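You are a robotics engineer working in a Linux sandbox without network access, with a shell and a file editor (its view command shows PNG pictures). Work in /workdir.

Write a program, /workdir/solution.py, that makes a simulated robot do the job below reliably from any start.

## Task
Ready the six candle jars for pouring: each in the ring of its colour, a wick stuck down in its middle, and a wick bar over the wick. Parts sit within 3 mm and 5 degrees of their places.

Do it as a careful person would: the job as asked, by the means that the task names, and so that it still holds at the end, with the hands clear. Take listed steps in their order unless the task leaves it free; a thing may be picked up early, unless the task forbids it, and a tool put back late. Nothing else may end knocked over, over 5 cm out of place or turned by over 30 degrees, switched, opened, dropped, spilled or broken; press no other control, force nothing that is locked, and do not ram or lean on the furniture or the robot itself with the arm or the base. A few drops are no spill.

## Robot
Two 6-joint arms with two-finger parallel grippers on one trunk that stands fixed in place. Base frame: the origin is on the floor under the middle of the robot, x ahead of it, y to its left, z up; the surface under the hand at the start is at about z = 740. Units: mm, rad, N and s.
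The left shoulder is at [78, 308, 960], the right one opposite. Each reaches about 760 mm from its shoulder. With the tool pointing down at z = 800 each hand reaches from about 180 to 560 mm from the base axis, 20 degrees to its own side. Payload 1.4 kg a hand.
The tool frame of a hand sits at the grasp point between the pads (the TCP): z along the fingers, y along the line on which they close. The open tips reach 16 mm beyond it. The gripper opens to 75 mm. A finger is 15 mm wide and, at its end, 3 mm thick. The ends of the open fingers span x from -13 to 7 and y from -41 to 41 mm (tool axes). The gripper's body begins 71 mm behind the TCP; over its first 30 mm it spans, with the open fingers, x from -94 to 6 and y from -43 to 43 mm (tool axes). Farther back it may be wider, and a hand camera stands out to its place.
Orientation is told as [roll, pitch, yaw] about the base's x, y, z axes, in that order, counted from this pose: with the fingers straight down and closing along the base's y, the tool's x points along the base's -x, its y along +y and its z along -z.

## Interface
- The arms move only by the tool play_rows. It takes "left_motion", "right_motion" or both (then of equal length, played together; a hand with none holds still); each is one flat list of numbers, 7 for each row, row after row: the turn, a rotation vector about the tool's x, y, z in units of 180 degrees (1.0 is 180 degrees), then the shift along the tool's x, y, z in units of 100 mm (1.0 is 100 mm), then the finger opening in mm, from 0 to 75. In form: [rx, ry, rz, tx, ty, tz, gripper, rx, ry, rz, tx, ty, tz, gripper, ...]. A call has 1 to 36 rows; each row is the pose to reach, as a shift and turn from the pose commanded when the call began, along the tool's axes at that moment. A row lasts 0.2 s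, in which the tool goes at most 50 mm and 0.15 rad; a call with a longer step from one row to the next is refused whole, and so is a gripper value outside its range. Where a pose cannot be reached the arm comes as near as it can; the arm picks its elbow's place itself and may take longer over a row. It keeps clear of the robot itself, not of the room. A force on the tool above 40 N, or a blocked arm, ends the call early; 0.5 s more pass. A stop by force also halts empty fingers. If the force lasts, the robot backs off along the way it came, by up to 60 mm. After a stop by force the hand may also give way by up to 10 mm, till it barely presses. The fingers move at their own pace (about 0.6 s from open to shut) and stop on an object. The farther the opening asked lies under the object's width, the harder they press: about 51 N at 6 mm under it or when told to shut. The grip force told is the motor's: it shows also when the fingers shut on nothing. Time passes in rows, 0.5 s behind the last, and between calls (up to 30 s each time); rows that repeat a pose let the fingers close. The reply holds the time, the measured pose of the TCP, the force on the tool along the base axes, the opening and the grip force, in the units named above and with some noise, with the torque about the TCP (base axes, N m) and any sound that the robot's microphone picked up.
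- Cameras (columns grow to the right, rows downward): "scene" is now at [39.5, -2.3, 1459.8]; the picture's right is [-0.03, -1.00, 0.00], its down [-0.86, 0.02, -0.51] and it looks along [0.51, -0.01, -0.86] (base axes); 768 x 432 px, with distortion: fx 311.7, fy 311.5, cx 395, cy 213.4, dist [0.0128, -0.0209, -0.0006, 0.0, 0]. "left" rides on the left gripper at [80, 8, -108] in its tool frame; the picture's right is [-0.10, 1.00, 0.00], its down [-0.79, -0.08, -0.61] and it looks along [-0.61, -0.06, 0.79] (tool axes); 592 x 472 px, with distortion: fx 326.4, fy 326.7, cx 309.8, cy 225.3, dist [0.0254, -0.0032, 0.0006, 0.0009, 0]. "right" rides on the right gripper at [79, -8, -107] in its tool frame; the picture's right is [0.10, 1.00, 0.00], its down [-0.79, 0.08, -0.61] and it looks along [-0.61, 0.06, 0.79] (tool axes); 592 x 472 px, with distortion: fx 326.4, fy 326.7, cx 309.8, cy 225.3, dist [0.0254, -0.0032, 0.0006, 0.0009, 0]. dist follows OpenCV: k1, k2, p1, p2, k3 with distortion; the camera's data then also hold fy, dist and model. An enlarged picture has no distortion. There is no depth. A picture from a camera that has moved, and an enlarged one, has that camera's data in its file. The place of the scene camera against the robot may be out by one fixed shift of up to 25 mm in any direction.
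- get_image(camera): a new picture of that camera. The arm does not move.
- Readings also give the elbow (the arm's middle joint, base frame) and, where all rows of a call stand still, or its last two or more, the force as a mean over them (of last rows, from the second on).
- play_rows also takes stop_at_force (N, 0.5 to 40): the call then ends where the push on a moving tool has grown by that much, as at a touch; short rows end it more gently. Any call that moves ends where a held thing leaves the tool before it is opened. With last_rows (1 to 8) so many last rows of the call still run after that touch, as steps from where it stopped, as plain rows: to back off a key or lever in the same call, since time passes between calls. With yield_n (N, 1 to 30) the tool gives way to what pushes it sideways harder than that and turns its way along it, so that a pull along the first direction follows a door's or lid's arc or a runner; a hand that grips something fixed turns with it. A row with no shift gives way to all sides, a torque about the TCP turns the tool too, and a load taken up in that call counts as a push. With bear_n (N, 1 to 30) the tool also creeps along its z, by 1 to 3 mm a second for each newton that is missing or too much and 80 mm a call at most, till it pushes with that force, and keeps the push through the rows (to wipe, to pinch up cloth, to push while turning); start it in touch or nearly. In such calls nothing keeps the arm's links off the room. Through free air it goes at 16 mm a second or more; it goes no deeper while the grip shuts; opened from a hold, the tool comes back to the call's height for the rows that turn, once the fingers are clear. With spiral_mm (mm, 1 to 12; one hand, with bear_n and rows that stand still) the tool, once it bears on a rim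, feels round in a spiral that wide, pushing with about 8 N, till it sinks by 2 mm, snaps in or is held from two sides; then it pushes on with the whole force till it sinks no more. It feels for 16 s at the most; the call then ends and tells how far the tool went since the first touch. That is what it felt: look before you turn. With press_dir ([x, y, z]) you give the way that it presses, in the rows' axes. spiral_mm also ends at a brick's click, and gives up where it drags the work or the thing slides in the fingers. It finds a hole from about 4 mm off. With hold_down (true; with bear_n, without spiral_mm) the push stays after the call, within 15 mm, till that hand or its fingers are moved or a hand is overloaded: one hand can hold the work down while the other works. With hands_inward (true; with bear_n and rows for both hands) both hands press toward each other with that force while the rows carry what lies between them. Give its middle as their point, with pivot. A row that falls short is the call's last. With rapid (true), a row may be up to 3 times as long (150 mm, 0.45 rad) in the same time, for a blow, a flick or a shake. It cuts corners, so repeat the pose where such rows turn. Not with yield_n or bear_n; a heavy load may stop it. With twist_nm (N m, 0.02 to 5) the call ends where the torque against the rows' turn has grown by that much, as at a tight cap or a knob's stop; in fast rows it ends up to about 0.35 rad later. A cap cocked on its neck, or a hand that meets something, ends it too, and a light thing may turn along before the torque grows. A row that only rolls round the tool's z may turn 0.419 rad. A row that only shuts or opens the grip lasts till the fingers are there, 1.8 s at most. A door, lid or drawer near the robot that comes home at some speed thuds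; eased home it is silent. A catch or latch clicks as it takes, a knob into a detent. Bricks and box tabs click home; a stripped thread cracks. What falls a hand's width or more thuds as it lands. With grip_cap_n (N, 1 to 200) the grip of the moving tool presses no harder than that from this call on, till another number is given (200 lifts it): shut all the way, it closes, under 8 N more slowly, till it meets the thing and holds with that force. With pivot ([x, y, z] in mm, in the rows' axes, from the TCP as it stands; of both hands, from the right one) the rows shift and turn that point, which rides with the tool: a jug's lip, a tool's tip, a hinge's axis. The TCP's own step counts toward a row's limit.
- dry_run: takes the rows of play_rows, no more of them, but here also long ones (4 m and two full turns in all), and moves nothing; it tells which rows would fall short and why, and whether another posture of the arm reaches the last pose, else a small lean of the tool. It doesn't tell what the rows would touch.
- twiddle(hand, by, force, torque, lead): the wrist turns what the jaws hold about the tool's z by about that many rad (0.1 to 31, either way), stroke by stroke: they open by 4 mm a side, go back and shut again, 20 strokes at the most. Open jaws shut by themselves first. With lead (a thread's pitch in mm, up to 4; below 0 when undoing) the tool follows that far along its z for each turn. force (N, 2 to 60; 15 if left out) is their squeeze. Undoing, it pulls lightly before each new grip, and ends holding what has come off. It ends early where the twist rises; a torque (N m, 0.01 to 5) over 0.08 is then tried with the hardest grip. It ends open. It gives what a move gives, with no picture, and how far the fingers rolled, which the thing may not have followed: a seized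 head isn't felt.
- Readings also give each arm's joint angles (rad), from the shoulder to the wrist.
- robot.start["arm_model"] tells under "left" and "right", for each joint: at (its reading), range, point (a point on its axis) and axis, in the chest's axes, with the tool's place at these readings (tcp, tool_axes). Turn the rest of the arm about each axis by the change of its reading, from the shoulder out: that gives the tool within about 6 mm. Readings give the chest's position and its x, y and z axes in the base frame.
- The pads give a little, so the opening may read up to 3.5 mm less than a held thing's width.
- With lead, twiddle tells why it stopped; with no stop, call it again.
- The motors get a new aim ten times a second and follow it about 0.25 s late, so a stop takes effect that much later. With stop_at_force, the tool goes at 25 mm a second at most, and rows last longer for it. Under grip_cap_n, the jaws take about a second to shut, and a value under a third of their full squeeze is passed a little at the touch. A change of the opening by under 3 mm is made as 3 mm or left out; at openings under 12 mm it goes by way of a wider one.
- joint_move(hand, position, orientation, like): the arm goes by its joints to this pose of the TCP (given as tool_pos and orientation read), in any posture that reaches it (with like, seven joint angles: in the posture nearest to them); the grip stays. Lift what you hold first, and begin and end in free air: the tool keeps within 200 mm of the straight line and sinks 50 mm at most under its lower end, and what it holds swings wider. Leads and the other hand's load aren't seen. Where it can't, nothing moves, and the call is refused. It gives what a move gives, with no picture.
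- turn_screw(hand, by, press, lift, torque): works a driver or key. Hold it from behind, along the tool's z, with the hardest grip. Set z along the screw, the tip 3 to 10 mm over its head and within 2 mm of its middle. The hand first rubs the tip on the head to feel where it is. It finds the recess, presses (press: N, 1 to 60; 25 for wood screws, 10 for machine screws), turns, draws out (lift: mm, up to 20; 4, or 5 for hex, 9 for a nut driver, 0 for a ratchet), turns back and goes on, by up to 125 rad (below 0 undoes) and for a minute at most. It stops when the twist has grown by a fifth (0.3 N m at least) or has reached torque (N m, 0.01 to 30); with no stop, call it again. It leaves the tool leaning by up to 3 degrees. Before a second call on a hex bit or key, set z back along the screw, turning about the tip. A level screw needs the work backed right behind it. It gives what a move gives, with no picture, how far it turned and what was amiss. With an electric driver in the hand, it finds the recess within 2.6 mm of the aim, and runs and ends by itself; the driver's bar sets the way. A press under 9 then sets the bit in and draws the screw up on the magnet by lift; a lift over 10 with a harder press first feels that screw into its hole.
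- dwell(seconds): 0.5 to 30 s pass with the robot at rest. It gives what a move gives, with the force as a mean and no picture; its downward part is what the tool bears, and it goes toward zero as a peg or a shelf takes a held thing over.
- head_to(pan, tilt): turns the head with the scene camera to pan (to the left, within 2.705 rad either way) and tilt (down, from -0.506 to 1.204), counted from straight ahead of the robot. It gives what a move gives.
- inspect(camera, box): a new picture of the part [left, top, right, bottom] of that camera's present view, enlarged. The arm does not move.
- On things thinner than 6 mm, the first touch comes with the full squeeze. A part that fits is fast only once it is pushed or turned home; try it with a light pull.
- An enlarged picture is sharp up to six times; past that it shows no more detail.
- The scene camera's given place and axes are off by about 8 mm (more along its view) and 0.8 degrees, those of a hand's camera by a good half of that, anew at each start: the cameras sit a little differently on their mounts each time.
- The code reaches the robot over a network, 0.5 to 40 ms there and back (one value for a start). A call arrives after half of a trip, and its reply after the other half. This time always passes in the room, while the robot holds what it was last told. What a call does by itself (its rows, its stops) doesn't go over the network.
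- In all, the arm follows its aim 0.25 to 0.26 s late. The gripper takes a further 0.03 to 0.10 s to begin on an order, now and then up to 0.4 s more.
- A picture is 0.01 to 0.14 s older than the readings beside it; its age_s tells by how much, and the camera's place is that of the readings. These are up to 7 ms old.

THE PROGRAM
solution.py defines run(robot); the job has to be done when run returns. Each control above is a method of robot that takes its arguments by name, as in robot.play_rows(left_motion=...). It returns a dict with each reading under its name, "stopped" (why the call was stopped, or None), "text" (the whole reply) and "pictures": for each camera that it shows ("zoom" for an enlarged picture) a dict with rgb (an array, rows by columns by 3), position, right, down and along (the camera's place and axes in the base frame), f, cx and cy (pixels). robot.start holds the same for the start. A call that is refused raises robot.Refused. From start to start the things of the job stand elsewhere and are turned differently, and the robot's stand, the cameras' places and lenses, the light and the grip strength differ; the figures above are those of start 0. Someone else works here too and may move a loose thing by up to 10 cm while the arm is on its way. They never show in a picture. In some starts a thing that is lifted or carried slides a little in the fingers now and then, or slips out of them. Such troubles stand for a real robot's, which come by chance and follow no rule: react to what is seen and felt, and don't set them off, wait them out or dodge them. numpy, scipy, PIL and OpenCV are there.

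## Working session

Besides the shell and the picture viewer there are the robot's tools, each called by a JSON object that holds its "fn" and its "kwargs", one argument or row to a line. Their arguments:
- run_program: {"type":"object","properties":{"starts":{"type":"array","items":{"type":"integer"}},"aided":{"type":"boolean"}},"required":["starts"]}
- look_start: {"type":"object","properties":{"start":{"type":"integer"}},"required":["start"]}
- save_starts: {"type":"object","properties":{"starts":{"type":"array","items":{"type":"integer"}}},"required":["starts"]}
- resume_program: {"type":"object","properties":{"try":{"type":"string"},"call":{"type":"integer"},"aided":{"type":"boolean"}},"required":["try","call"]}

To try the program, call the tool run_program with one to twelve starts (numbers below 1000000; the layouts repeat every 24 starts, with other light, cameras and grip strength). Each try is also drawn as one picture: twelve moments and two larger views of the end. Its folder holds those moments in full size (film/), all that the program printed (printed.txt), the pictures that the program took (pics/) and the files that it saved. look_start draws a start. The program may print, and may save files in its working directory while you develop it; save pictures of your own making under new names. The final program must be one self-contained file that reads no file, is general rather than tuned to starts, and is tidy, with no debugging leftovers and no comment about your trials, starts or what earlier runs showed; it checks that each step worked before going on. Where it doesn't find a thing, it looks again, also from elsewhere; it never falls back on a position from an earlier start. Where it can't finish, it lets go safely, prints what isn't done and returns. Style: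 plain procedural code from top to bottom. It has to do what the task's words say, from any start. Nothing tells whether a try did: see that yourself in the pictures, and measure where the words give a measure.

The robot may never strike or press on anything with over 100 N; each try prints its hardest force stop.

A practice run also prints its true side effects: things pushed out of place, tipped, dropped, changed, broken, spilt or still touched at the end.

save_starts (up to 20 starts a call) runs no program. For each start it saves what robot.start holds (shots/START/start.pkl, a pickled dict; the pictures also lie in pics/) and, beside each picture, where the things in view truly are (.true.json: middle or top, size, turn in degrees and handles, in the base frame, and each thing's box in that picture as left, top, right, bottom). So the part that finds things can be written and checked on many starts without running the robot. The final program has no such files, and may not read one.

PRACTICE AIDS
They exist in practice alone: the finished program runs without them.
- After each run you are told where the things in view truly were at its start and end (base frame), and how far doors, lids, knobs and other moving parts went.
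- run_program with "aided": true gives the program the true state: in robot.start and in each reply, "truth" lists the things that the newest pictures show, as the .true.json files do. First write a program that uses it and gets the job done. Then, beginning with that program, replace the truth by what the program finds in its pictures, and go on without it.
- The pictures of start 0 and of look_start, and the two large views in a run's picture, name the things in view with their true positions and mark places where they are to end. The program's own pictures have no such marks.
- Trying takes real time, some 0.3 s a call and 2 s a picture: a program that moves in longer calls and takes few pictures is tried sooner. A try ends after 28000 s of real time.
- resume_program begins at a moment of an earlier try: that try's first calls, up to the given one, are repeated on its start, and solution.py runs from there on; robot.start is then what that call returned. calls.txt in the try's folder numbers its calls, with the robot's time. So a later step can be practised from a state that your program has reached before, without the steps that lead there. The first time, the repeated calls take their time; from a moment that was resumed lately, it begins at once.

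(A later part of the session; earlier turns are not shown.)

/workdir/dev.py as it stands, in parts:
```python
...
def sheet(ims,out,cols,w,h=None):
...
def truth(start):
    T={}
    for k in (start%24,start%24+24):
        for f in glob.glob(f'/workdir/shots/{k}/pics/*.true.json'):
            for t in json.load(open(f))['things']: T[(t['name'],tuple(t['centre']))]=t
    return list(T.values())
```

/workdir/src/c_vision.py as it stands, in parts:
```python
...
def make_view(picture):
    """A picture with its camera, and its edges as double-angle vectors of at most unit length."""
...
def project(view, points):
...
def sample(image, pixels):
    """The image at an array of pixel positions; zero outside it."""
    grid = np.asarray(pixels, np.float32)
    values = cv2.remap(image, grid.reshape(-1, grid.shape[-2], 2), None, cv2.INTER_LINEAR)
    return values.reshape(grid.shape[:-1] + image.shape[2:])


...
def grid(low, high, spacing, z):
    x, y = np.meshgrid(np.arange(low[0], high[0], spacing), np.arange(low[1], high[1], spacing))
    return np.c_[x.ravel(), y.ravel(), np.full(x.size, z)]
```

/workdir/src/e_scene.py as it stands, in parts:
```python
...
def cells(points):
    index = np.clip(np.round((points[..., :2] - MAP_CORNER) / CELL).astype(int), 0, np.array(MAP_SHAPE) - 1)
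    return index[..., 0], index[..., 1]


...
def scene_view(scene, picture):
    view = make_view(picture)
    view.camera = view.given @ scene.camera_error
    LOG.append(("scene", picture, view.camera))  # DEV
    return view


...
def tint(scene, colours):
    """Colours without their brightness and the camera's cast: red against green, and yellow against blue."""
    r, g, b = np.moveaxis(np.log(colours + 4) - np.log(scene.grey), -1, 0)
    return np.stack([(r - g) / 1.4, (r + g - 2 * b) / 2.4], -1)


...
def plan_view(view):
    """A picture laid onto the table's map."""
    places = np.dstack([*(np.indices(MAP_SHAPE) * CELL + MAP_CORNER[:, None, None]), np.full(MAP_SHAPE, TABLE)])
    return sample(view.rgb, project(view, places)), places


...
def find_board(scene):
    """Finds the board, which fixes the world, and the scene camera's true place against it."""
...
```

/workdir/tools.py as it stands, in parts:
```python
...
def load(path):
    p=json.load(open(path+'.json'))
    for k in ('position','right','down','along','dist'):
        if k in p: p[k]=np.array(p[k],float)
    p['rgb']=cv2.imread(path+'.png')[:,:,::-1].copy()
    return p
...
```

```bash
cd /workdir && cat src/e_scene.py t10.py exp6.py
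```

```text
# ---------------------------------------------------------------- finding things on the table
# Maps of the table have cells of CELL mm; rows run along x, columns along y.

CELL, MAP_CORNER, MAP_SHAPE = 2.0, np.array([0.0, -900.0]), (500, 900)
TALL = 1000.0
KINDS = ("jar", "wick", "bar")
SEAT_HEIGHT = {"jar": -POCKET_DEPTH, "wick": JAR_FLOOR - POCKET_DEPTH, "bar": JAR_HEIGHT - POCKET_DEPTH - BOSS_HEIGHT}
LEAST_SUPPORT = {"jar": 0.5, "wick": 0.6, "bar": 0.6}


def cells(points):
    index = np.clip(np.round((points[..., :2] - MAP_CORNER) / CELL).astype(int), 0, np.array(MAP_SHAPE) - 1)
    return index[..., 0], index[..., 1]


def disc(radius):
    x = np.arange(-int(radius / CELL), int(radius / CELL) + 1) * CELL
    return (np.hypot(x, x[:, None]) <= radius).astype(np.uint8)


def seat(scene, kind, ring):
    """The pose in which a part is to end; a bar lies along the board's long side."""
    return scene.board @ pose(RINGS[ring] + SEAT_HEIGHT[kind] * EZ, rz(np.pi / 2))


def scene_view(scene, picture):
    view = make_view(picture)
    view.camera = view.given @ scene.camera_error
    LOG.append(("scene", picture, view.camera))  # DEV
    return view


def zoom_on(scene, points):
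    """An enlarged view from the scene camera that takes in these points."""
    full = np.array(scene.overview.masked.shape[::-1])
    pixels = project(scene.overview, points)
    size = full * np.clip(np.max(np.ptp(pixels, axis=0) / full), 1 / 6, 0.9)
    low = np.clip((pixels.min(0) + pixels.max(0) - size) / 2, 0, full - size - 1)
    box = [int(v) for v in (*low, *(low + size))]
    return scene_view(scene, scene.robot.inspect(camera="scene", box=box)["pictures"]["zoom"])


def zoom_on_board(scene):
    return zoom_on(scene, apply(scene.board, block(BOARD_SIZE / 2, 0, 70)))


def tint(scene, colours):
    """Colours without their brightness and the camera's cast: red against green, and yellow against blue."""
    r, g, b = np.moveaxis(np.log(colours + 4) - np.log(scene.grey), -1, 0)
    return np.stack([(r - g) / 1.4, (r + g - 2 * b) / 2.4], -1)


def tint_at(scene, view, points):
    return np.median(tint(scene, sample(view.rgb, project(view, points))), axis=0)


def plan_view(view):
    """A picture laid onto the table's map."""
    places = np.dstack([*(np.indices(MAP_SHAPE) * CELL + MAP_CORNER[:, None, None]), np.full(MAP_SHAPE, TABLE)])
    return sample(view.rgb, project(view, places)), places


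def largest_patch(mask):
    """The convex hull of a map's largest broad patch."""
    mask = cv2.morphologyEx(mask.astype(np.uint8), cv2.MORPH_CLOSE, disc(3))
    contours = cv2.findContours(mask, cv2.RETR_EXTERNAL, cv2.CHAIN_APPROX_SIMPLE)[0]
    mask = cv2.morphologyEx(cv2.drawContours(mask, contours, -1, 1, -1), cv2.MORPH_OPEN, disc(16))
    contours = cv2.findContours(mask, cv2.RETR_EXTERNAL, cv2.CHAIN_APPROX_SIMPLE)[0]
    patch = np.zeros(MAP_SHAPE, np.uint8)
    if contours:
        cv2.fillConvexPoly(patch, cv2.convexHull(max(contours, key=cv2.contourArea)), 1)
    return patch > 0


def map_ground(scene):
    """The heights of what parts can rest on: table, board and the wicks' card; the poster counts as tall."""
    colours, places = plan_view(scene.overview)
    x, y = np.moveaxis(np.abs(apply(inv(scene.board), places)[..., :2]), -1, 0)
    board = (x < BOARD_SIZE[0] / 2) & (y < BOARD_SIZE[1] / 2)
    behind = (places[..., 0] > scene.board[0, 3]) & (x > BOARD_SIZE[0] / 2 + 20) & (x < 400) & (y < 450)
    shade, light = tint(scene, colours), colours.min(2)
    near_board = cv2.dilate(board.astype(np.uint8), disc(20)) > 0
    yellow = (shade[..., 1] > 0.16) & (np.abs(shade[..., 0]) < 0.45 * shade[..., 1]) & (y < 600) & ~behind & ~near_board
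    scene.ground = np.full(MAP_SHAPE, TABLE, np.float32)
    scene.ground[largest_patch(yellow)] = CARD_TOP
    scene.ground[board] = BOARD_TOP
    scene.ground[largest_patch(behind & (light > np.percentile(light[behind], [25, 95]).mean()))] = TALL


def find_board(scene):
    """Finds the board, which fixes the world, and the scene camera's true place against it."""
    for pan in (0.0, 0.25, -0.25):
        scene.robot.head_to(pan=pan, tilt=0.98)
        scene.camera_error = pose()
        view = scene.overview = scene_view(scene, scene.robot.get_image(camera="scene")["pictures"]["scene"])
        places = grid((350, -400), (700, 400), 4.0, BOARD_TOP)
        found = max((scan(view, "board", rz(yaw), places, 1.0) for yaw in (-6 * DEG, 0, 6 * DEG)), key=np.max)
        rough = fit(view, "board", pose(places[found.argmax()]), leeway((4, 4, 10), (0, 0, 4 * DEG))).pose
        scene.board = shifted(rough, (BOARD_TOP - rough[2, 3]) * EZ)
        close = zoom_on(scene, apply(rough, block(BOARD_SIZE / 2 + 10, 0, 0)))
        seen = fit(close, "board", rough, swivel(close, rough, 5.0, 0.7 * DEG))
        if seen.support > 0.7:
            scene.camera_error = inv(close.given) @ scene.board @ inv(seen.pose) @ close.given
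            view.camera, close.camera = view.given @ scene.camera_error, close.given @ scene.camera_error
            table = apply(scene.board, grid((-280, -400), (200, 400), 10.0, TABLE - BOARD_TOP))
            scene.grey = np.median(sample(view.rgb, project(view, table)), axis=0)
            band = circle((RING_OUTER + POCKET_RADIUS) / 2, 0, 24)
            scene.ring_tints = np.array([tint_at(scene, close, apply(scene.board, band + ring)) for ring in RINGS])
            return
    raise Trouble("the board was not found")


def covering(view, things):
    return cover(view, [apply(thing.pose, piece) for thing in things for piece in PIECES[thing.kind]], 2)


def recognise(scene, view, kind, T, spread, hidden=None):
    """The thing of this kind that the view shows near T, or None."""
    seen = fit(view, kind, T, spread, hidden)
    thing = SimpleNamespace(kind=kind, pose=seen.pose, ring=None, merit=seen.support * np.sqrt(seen.count), support=seen.support)
    if seen.count < 25 or seen.support < LEAST_SUPPORT[kind]:
        return None
    if kind == "jar":
        shade = tint_at(scene, view, apply(seen.pose, circle((JAR_RADIUS + JAR_BORE) / 2, JAR_HEIGHT, 32)))
        likeness = unit(scene.ring_tints) @ unit(shade)
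        thing.rings = np.flatnonzero(unit(scene.ring_tints) @ unit(scene.ring_tints[likeness.argmax()]) > 0.9)
        return thing if np.linalg.norm(shade) > 0.06 else None
    if kind == "bar":
        shade = tint_at(scene, view, apply(seen.pose, [[x, 0, BAR_HEIGHT] for x in (-30, -20, 20, 30)]))
        return thing if shade[1] > 0.08 and shade[0] > -0.05 else None
    return thing


def candidates(scene, view, kind, count):
    """The poses at which a view looks most like an upright thing of this kind."""
    places = grid((150, -760), (820, 760), 3.0, 0.0)
    places[:, 2] = scene.ground[cells(places)]
    places = places[places[:, 2] < TALL]
    mark = {"jar": [JAR_BORE, 0, JAR_HEIGHT], "wick": [0, 0, 10], "bar": [0, 0, BAR_HEIGHT]}[kind]
    busy = cv2.GaussianBlur(np.hypot(view.edges[..., 0], view.edges[..., 1]), (0, 0), 3)
    places = places[np.concatenate([sample(busy, project(view, part + mark)) for part in np.array_split(places, 8)]) > 0.22]
    if len(places) == 0:
        return []
    turns = [rz(yaw) for yaw in (np.arange(0, 180, 10) * DEG if kind == "bar" else [0])]
    scores = np.array([scan(view, kind, R, places, 1.3) for R in turns])
    best, found = scores.max(0), []
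    while len(found) < count and best.max() > 0.2:
        k = best.argmax()
        found.append(pose(places[k], turns[scores[:, k].argmax()]))
        best[np.linalg.norm(places - places[k], axis=1) < 20] = 0
    return found


def on_seats(scene, view):
    """The parts that are at, or close to, their places on the board."""
    things = []
    for ring in range(len(RINGS)):
        bar = recognise(scene, view, "bar", seat(scene, "bar", ring), leeway((2, 2, 1), np.array([2, 2, 8]) * DEG))
        jar = recognise(scene, view, "jar", seat(scene, "jar", ring), leeway((2, 2, 3), np.array([2, 2, 0]) * DEG),
                        covering(view, [bar] if bar else []))
        if jar:
            axis = seat(scene, "wick", ring)
            wall = cover(view, [apply(jar.pose, PIECES["jar"][0])], 0)
            mouth = cover(view, [apply(jar.pose, circle(JAR_BORE - 2, JAR_HEIGHT, 24))], 0)
            hidden = (wall & (1 - mouth)) | covering(view, [bar] if bar else [])
            wick = recognise(scene, view, "wick", axis, leeway((2, 2, 0), np.array([1, 1, 0]) * DEG), hidden)
            for thing in (jar, wick, bar):
                if thing:
                    thing.ring = ring
                    things.append(thing)
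    return things


def middle(thing):
    return apply(thing.pose, [0, 0, {"jar": JAR_HEIGHT, "wick": WICK_HEIGHT, "bar": BAR_HEIGHT}[thing.kind] / 2])


def add_loose(scene, views, earlier):
    """Adds the upright things that these views show, up to six of a kind."""
    for kind in KINDS:
        found = []
        spread = leeway((2.5, 2.5, 0), (0, 0, 4 * DEG * (kind == "bar")))
        for guesses in (lambda view: [thing.pose for thing in earlier if thing.kind == kind and thing.ring is None],
                        lambda view: candidates(scene, view, kind, 10)):
            for view in views:
                if sum(thing.kind == kind for thing in scene.things) < len(RINGS):
                    found = [recognise(scene, view, kind, T, spread) for T in guesses(view) if in_view(view, kind, T)]
                    for thing in sorted(filter(None, found), key=lambda thing: -thing.merit):
                        same = [other for other in scene.things if other.kind == kind]
                        apart = all(np.linalg.norm(middle(thing) - middle(other)) > APART[kind] for other in same)
                        if apart and len(same) < len(RINGS):
                            scene.things.append(thing)


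APART = {"jar": 50.0, "wick": 15.0, "bar": 15.0}


def in_view(view, kind, T):
    pixels = project(view, apply(T, np.vstack(PIECES[kind])))
    return bool(np.all(pixels > 3) and np.all(pixels < np.array(view.masked.shape[::-1]) - 3))


def survey(scene):
    """Looks the whole table over with the arms out of the way."""
    for arm in scene.arms:
        park(arm)
    earlier, scene.things = scene.things, on_seats(scene, zoom_on_board(scene))
    halves = [block((275, 290), TABLE, TABLE + 50) + [500, scene.board[1, 3] + y, 0] for y in (250, -230)]
    add_loose(scene, [zoom_on(scene, half) for half in halves], earlier)


from dev import *
ims=[]
for run in ('011_start0','012_start1','012_start2','012_start13'):
    L=pickle.load(open(f'runs/{run}/log.pkl','rb')); full=[x[1] for x in L if x[0]=='scene'][0]; Z=[x[1] for x in L if x[0]=='zoom']
    robot=SimpleNamespace(head_to=lambda **k:0,get_image=lambda **k:{'pictures':{'scene':full}},inspect=lambda **k:{'pictures':{'zoom':Z[0]}})
    sc=SimpleNamespace(robot=robot,things=[]); t=time.time(); find_board(sc); map_ground(sc); print(run,sc.board[:3,3],sc.ring_tints.T,time.time()-t)
    views=[scene_view(sc,z) for z in Z[1:]]; t=time.time()
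    sc.things=on_seats(sc,scene_view(sc,Z[0])); print(len(sc.things),time.time()-t); add_loose(sc,views,[]); print(time.time()-t)
    tr=truth(int(run.split('start')[1])); C=np.array([x['centre'] for x in tr])
    for k in KINDS: print(k,[(np.round(middle(th)-C[np.linalg.norm(C-middle(th),axis=1).argmin()]).astype(int)[:2].tolist(),round(float(th.support),2),*([th.rings.tolist()] if k=='jar' else [])) for th in sc.things if th.kind==k])
    im=plan_view(sc.overview)[0][:,:,::-1].astype(np.uint8).copy()
    for z,c in ((745,(255,0,0)),(760,(0,255,0)),(1000,(0,0,255))): cv2.drawContours(im,cv2.findContours((sc.ground==z).astype(np.uint8),0,2)[0],-1,c,1)
    ims.append(im[::-1,::-1][:430,80:-80])
sheet(ims,'v/a.png',2,740,430)
def run(robot):
    a=make_arm(robot,'right'); synchronise(a); b=make_arm(robot,'left'); synchronise(b); park(b)
    rng=np.random.default_rng(int(robot.start['left_tool_pos'][0])); out=[]
    KIN=np.array([4,14,9,6,7,6])*1e-3; bias=np.array([0,1,-4,1,0,0])*1e-3
    for place in range(4):
        while True:
            p=np.array([rng.choice([479,571]),rng.uniform(-200,0),890.])
            R=tool_axes(heading(p-shoulder('right')),35*DEG) if place%2 else tool_axes(np.pi/2,35*DEG,rng.uniform(0,8)*DEG)
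            q0=joints_for(a,pose(p,R))
            if within_limits(q0): break
        synchronise(a); follow(a,[[q0]])
        for rep in range(10):
          for m in 'ABCDEF':
            J=[3,4]; goal=a.q.copy(); d=rng.uniform(3,10,2)*1e-3*np.sign(q0[J]-a.q[J]+rng.normal(0,.006,2)); goal[J]+=d
            s=np.zeros(6); s[J]=np.sign(d); c0=a.command.copy(); end=goal+bias+s*KIN; away=goal+bias-s*(KIN+.014); mid=goal+bias
            rows={'A':[end],'B':list(np.linspace(c0,end,4)[1:]),'C':[away,end],'D':[(c0+away)/2,away,(away+end)/2,end],
                  'E':[mid+s*k*1e-3 for k in (20,-15,11,-8,5,-2,0)],'F':[mid+s*k*1e-3 for k in (-20,8,0)]}[m]
            q1=a.q.copy(); play(a,rows); out.append((place,m,d,a.q-goal,forward('right',a.q)[:3,3]-forward('right',goal)[:3,3]))
    pickle.dump(out,open('log.pkl','wb'))
```

View /workdir/start0/pics/000_scene.png

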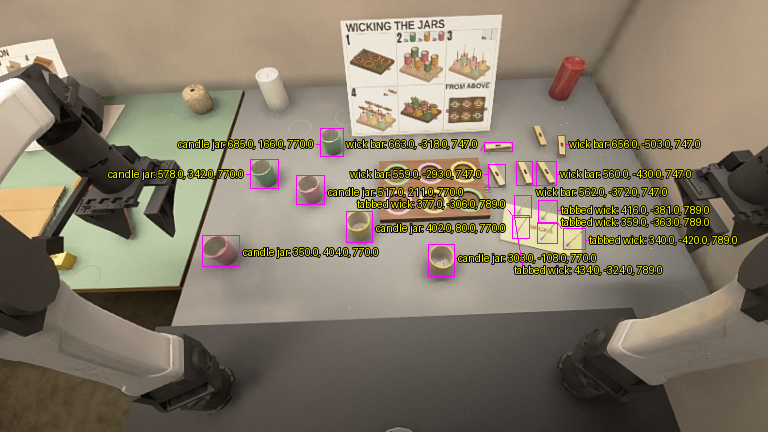

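```bash
cd /workdir && ls runs shots shots/0 shots/0/pics pics start0 start0/pics | head -120; cat shots/0/pics/*scene*.true.json | head -c 2500
```

```text
pics:

runs:
002_start1
004_start0
005_start0
006_start0
006_start24
007_start0
008_start3
009_start3
010_start0
010_start1
010_start2
010_start3
011_start0
011_start2
012_start1
012_start13
012_start2
013_start0
014_start0
014_start1

shots:
0
1
10
11
12
13
14
15
16
17
18
19
2
20
21
22
23
24
25
26
27
28
29
3
30
31
32
33
34
35
36
37
38
39
4
5
6
7
8
9

shots/0:
pics
start.pkl

shots/0/pics:
000_left.json
000_left.png
000_left.true.json
000_right.json
000_right.png
000_right.true.json
000_scene.json
000_scene.png
000_scene.true.json

start0:
pics

start0/pics:
000_left.json
000_left.png
000_right.json
000_right.png
000_scene.json
000_scene.png
{"time_s": 0.0, "things": [{"name": "candle jar", "centre": [517.0, 211.0, 770.0], "size": [56.0, 55.0, 60.0], "yaw": -45.0, "tilt": 0, "foot_top_z": [740.0, 800.0], "box": [296, 175, 324, 204]}, {"name": "tabbed wick", "centre": [377.0, -306.0, 789.0], "size": [20.0, 20.0, 88.0], "yaw": -108.0, "tilt": 0, "foot_top_z": [745.0, 833.0], "box": [512, 215, 529, 238]}, {"name": "wick bar", "centre": [559.0, -293.0, 747.0], "size": [76.0, 17.0, 14.0], "yaw": 13.0, "tilt": 0, "foot_top_z": [740.0, 754.0], "box": [488, 164, 505, 187]}, {"name": "candle jar", "centre": [303.0, -108.0, 770.0], "size": [56.0, 55.0, 60.0], "yaw": 122.0, "tilt": 0, "foot_top_z": [740.0, 800.0], "box": [428, 244, 454, 276]}, {"name": "tabbed wick", "centre": [359.0, -363.0, 789.0], "size": [20.0, 20.0, 88.0], "yaw": -108.0, "tilt": 0, "foot_top_z": [745.0, 833.0], "box": [537, 222, 557, 243]}, {"name": "wick bar", "centre": [562.0, -372.0, 747.0], "size": [76.0, 17.0, 14.0], "yaw": 5.0, "tilt": 0, "foot_top_z":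 [740.0, 754.0], "box": [516, 161, 532, 185]}, {"name": "candle jar", "centre": [685.0, 166.0, 770.0], "size": [56.0, 55.0, 60.0], "yaw": -120.0, "tilt": 0, "foot_top_z": [740.0, 800.0], "box": [320, 128, 343, 156]}, {"name": "tabbed wick", "centre": [340.0, -420.0, 789.0], "size": [20.0, 20.0, 88.0], "yaw": -108.0, "tilt": 0, "foot_top_z": [745.0, 833.0], "box": [563, 228, 585, 249]}, {"name": "wick bar", "centre": [663.0, -318.0, 747.0], "size": [76.0, 17.0, 14.0], "yaw": -85.0, "tilt": 0, "foot_top_z": [740.0, 754.0], "box": [484, 142, 512, 151]}, {"name": "candle jar", "centre": [578.0, 342.0, 770.0], "size": [56.0, 55.0, 60.0], "yaw": -28.0, "tilt": 0, "foot_top_z": [740.0, 800.0], "box": [250, 159, 278, 188]}, {"name": "tabbed wick", "centre": [434.0, -324.0, 789.0], "size": [20.0, 20.0, 88.0], "yaw": -108.0, "tilt": 0, "foot_top_z": [745.0, 833.0], "box": [514, 195, 531, 217]}, {"name": "wick bar", "centre": [560.0, -430.0, 747.0], "size": [76.0, 17.0, 14.0], "yaw": 10.0, "tilt": 0, "foot_top_z": [740.0, 754.0], "box": [536, 161, 556, 185]}, {"name": "candle jar", "centre": [350.0, 404.0, 770.0], "size": [56.0, 55.0, 60.0], "yaw": -88.0, "tilt": 0, "foot_top_z": [740.0, 800.0], "box": [202, 235, 239, 266]}, {"name": "tabbed wick", "centre": [416.0, -381.0, 789.0], "size": [20.0, 20.0, 88.0], "yaw": -108.0, "tilt": 0, "foot_top_z": [745.0, 833.0], "box": [538, 200, 557, 223]}, {"name": "wick bar", "centre": [656.0, -503.0, 747.0], "size": [76.0, 17.0, 14.0], "yaw": -13.0, "
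```

```bash
cd /workdir && cat > t11.py <<'E'
from dev import *
ims=[]
for st in list(range(0,40)):
    S=pickle.load(open(f'shots/{st}/start.pkl','rb')); p=S['pictures']['scene']
    v=make_view(p); tr=truth(st); W=np.array([t['centre'] for t in tr if 'tabbed' in t['name']])
    sc=SimpleNamespace(grey=np.median(sample(v.rgb,project(v,grid((250,-400),(700,400),10.,740))),axis=0))
    c=W.mean(0); col=sample(v.rgb,project(v,grid(c[:2]-25,c[:2]+25,5.,745)))
    t=np.median(tint(sc,col),axis=0); print(st,sc.grey,np.median(col,axis=0),t, len(W))
    if st<24:
        im=plan_view(v)[0][:,:,::-1].astype(np.uint8)
        i,j=cells(c); ims.append((im[i-80:i+80,j-100:j+100][::-1,::-1],str(st)))
sheet(ims,'v/a.png',6,260,208)
E
python3 t11.py
```

```text
0 [177.67 166.71 151.91] [233.38 224.52 176.37] [-0.02  0.1 ] 8
1 [215.65 195.67 179.43] [254.42 254.21 214.56] [-0.07  0.03] 6
2 [138.59 128.05 119.14] [168.17 143.93  94.  ] [0.02 0.23] 6
3 [168.55 156.64 147.06] [248.11 237.81 178.9 ] [-0.02  0.17] 5
4 [158.2  151.82 143.26] [245.92 240.81 178.28] [-0.01  0.19] 6
5 [174.2  169.31 162.18] [248.42 247.52 200.18] [-0.02  0.13] 6
6 [154.05 149.64 142.9 ] [217.88 209.73 147.32] [0.01 0.25] 6
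7 [175.49 153.72 137.71] [242.46 212.23 137.34] [-0.    0.27] 5
8 [150.96 137.93 126.87] [191.5  160.92 110.34] [0.05 0.29] 5
9 [190.81 177.07 165.15] [254.04 253.54 213.09] [-0.05  0.05] 5
10 [170.94 152.65 142.49] [247.18 233.62 162.62] [-0.04  0.21] 5
11 [180.75 163.26 145.82] [243.34 226.24 158.89] [-0.02  0.18] 5
12 [137.62 127.79 119.66] [63.97 56.8  47.96] [0.01 0.01] 6
13 [143.49 136.85 126.12] [208.66 199.13 143.78] [-0.    0.15] 6
14 [185.36 169.81 155.44] [253.4  251.05 186.45] [-0.06  0.14] 5
15 [185.12 160.79 135.58] [217.84 178.12 110.9 ] [0.04 0.29] 5
16 [170.76 154.14 138.41] [252.97 239.31 169.83] [-0.04  0.15] 5
17 [163.62 148.25 136.48] [231.78 219.67 164.04] [-0.03  0.15] 5
18 [165.35 152.87 143.96] [243.58 228.83 169.62] [-0.02  0.19] 6
19 [178.68 158.21 142.53] [242.53 227.79 177.09] [-0.04  0.1 ] 5
20 [144.85 137.88 128.3 ] [173.39 146.76 100.93] [0.07 0.31] 6
21 [182.06 166.92 150.85] [253.75 247.84 198.48] [-0.05  0.07] 5
22 [191.91 168.14 140.77] [233.06 195.05 122.24] [0.03 0.26] 5
23 [161.5  140.35 125.4 ] [220.38 191.71 121.66] [-0.    0.27] 5
24 [162.42 153.15 143.55] [239.82 227.75 164.44] [-0.   0.2] 8
25 [155.65 145.33 137.67] [244.12 226.99 159.12] [0.   0.27] 6
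26 [146.57 134.42 124.07] [201.63 190.19 136.34] [-0.02  0.13] 6
27 [142.93 123.78 107.8 ] [195.24 161.59 104.87] [0.02 0.26] 5
28 [166.05 155.91 145.21] [251.49 232.02 158.61] [0.01 0.27] 6
29 [156.84 149.77 139.31] [234.12 229.59 173.09] [-0.02  0.16] 6
30 [159.05 146.58 132.1 ] [221.61 209.86 152.47] [-0.02  0.16] 6
31 [166.89 150.65 135.65] [251.7  240.15 167.69] [-0.04  0.17] 5
32 [146.39 136.01 125.76] [230.75 212.22 141.97] [0.01 0.26] 5
33 [176.18 157.95 142.05] [254.33 244.75 182.31] [-0.05  0.11] 5
34 [134.08 119.66 105.02] [204.37 177.43 114.67] [0.02 0.27] 5
35 [140.18 122.88 103.69] [227.87 212.55 146.09] [-0.05  0.14] 5
36 [143.43 128.93 115.13] [246.38 225.14 162.49] [-0.01  0.17] 6
37 [168.35 154.06 139.54] [239.08 218.05 145.45] [0.   0.25] 6
38 [174.26 152.28 132.82] [249.66 222.22 150.72] [-0.01  0.19] 5
39 [133.21 128.62 114.4 ] [230.17 221.44 151.65] [0.01 0.22] 5
```

View /workdir/v/a.png

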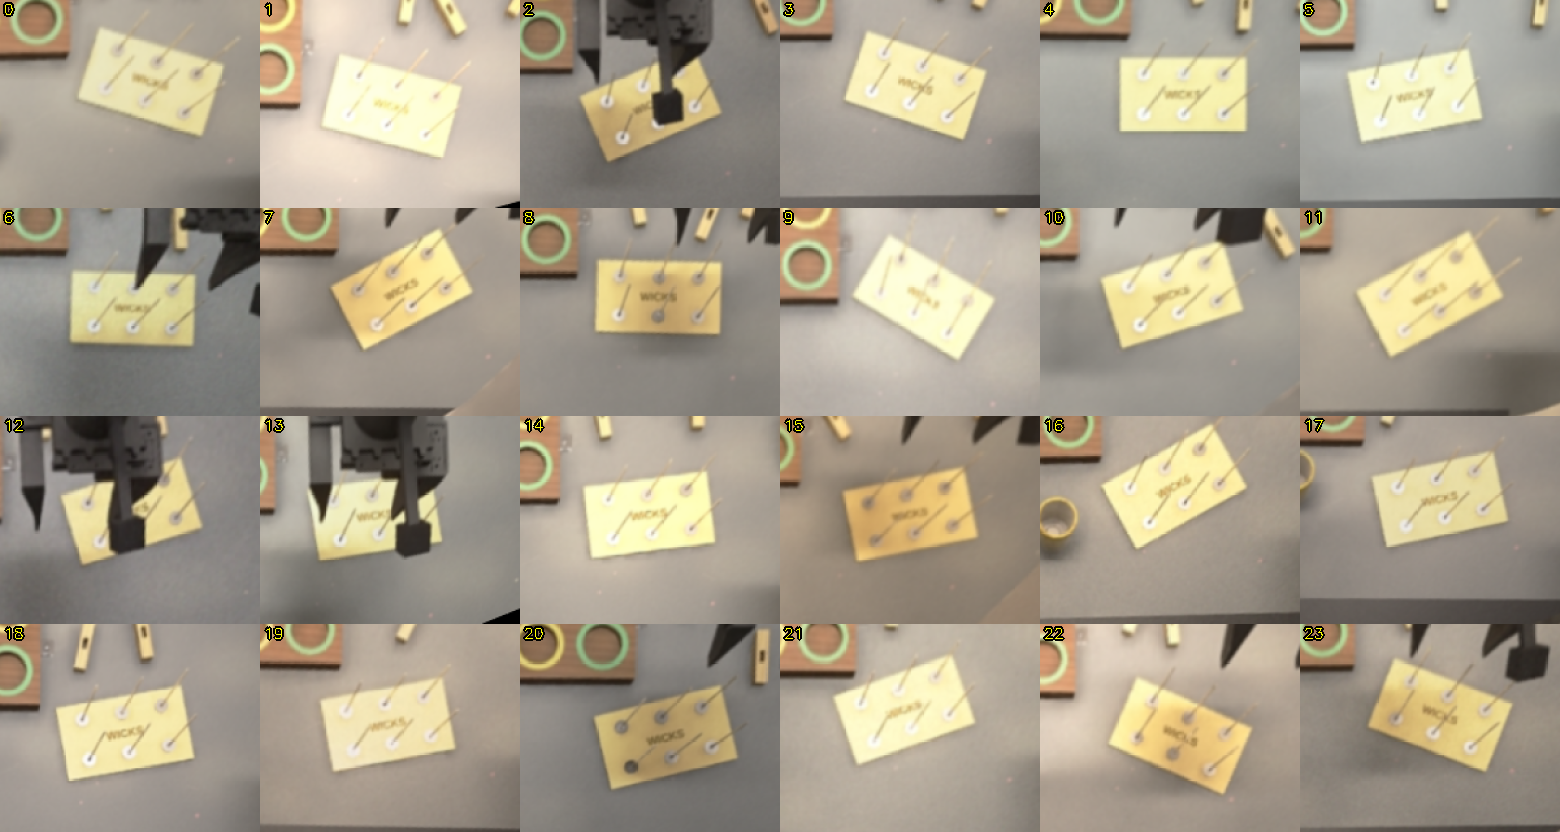

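```bash
cd /workdir && cat > t12.py <<'E'
from dev import *
for run in ('011_start0','012_start1','012_start2','012_start13'):
    L=pickle.load(open(f'runs/{run}/log.pkl','rb')); full=[x[1] for x in L if x[0]=='scene'][0]; Z=[x[1] for x in L if x[0]=='zoom']
    robot=SimpleNamespace(head_to=lambda **k:0,get_image=lambda **k:{'pictures':{'scene':full}},inspect=lambda **k:{'pictures':{'zoom':Z[0]}})
    sc=SimpleNamespace(robot=robot,things=[]); find_board(sc)
    tr=truth(int(run.split('start')[1])); W=np.array([t['centre'] for t in tr if 'tabbed' in t['name']]); c=W.mean(0)
    for z in Z[1:]:
        v=scene_view(sc,z); px=project(v,c)
        if not(100<px[0]<v.rgb.shape[1]-100 and 60<px[1]<v.rgb.shape[0]-60): continue
        g=np.dstack([*np.meshgrid(np.arange(-150,150,.5)+c[0],np.arange(-150,150,.5)+c[1],indexing='ij'),np.full((600,600),745.)])
        im=sample(v.rgb,project(v,g)); s=im[...,1]+ (im[...,1]-im[...,2]); th=(np.median(s[260:340,260:340])+np.median(s))/2
        m=cv2.morphologyEx((s>th).astype(np.uint8),cv2.MORPH_CLOSE,np.ones((15,15))); m=cv2.morphologyEx(m,cv2.MORPH_OPEN,np.ones((41,41)))
        cs=max(cv2.findContours(m,0,2)[0],key=cv2.contourArea); r=cv2.minAreaRect(cs); print(run,np.array(r[1])/2,r[2],v.rgb.shape)
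    d=np.linalg.norm(W[:,None]-W,axis=2); print(np.sort(d[0]))
E
python3 t12.py
```

```text
011_start0 [190.18 109.68] 17.165945053100586 (435, 768, 3)
[  0.     1.    58.82  59.77  59.77  84.53 118.9  119.85]
012_start1 [189.76 109.55] 14.560274124145508 (435, 768, 3)
[  0.    59.91  60.88  84.72 120.54 134.17]
012_start2 [109.63 189.71] 66.4477310180664 (435, 768, 3)
[  0.    60.01  60.01  84.86  85.23 120.02]
012_start13 [109.57 189.18] 81.46923065185547 (435, 768, 3)
[  0.    59.68  59.68  84.4  120.35 134.27]
```

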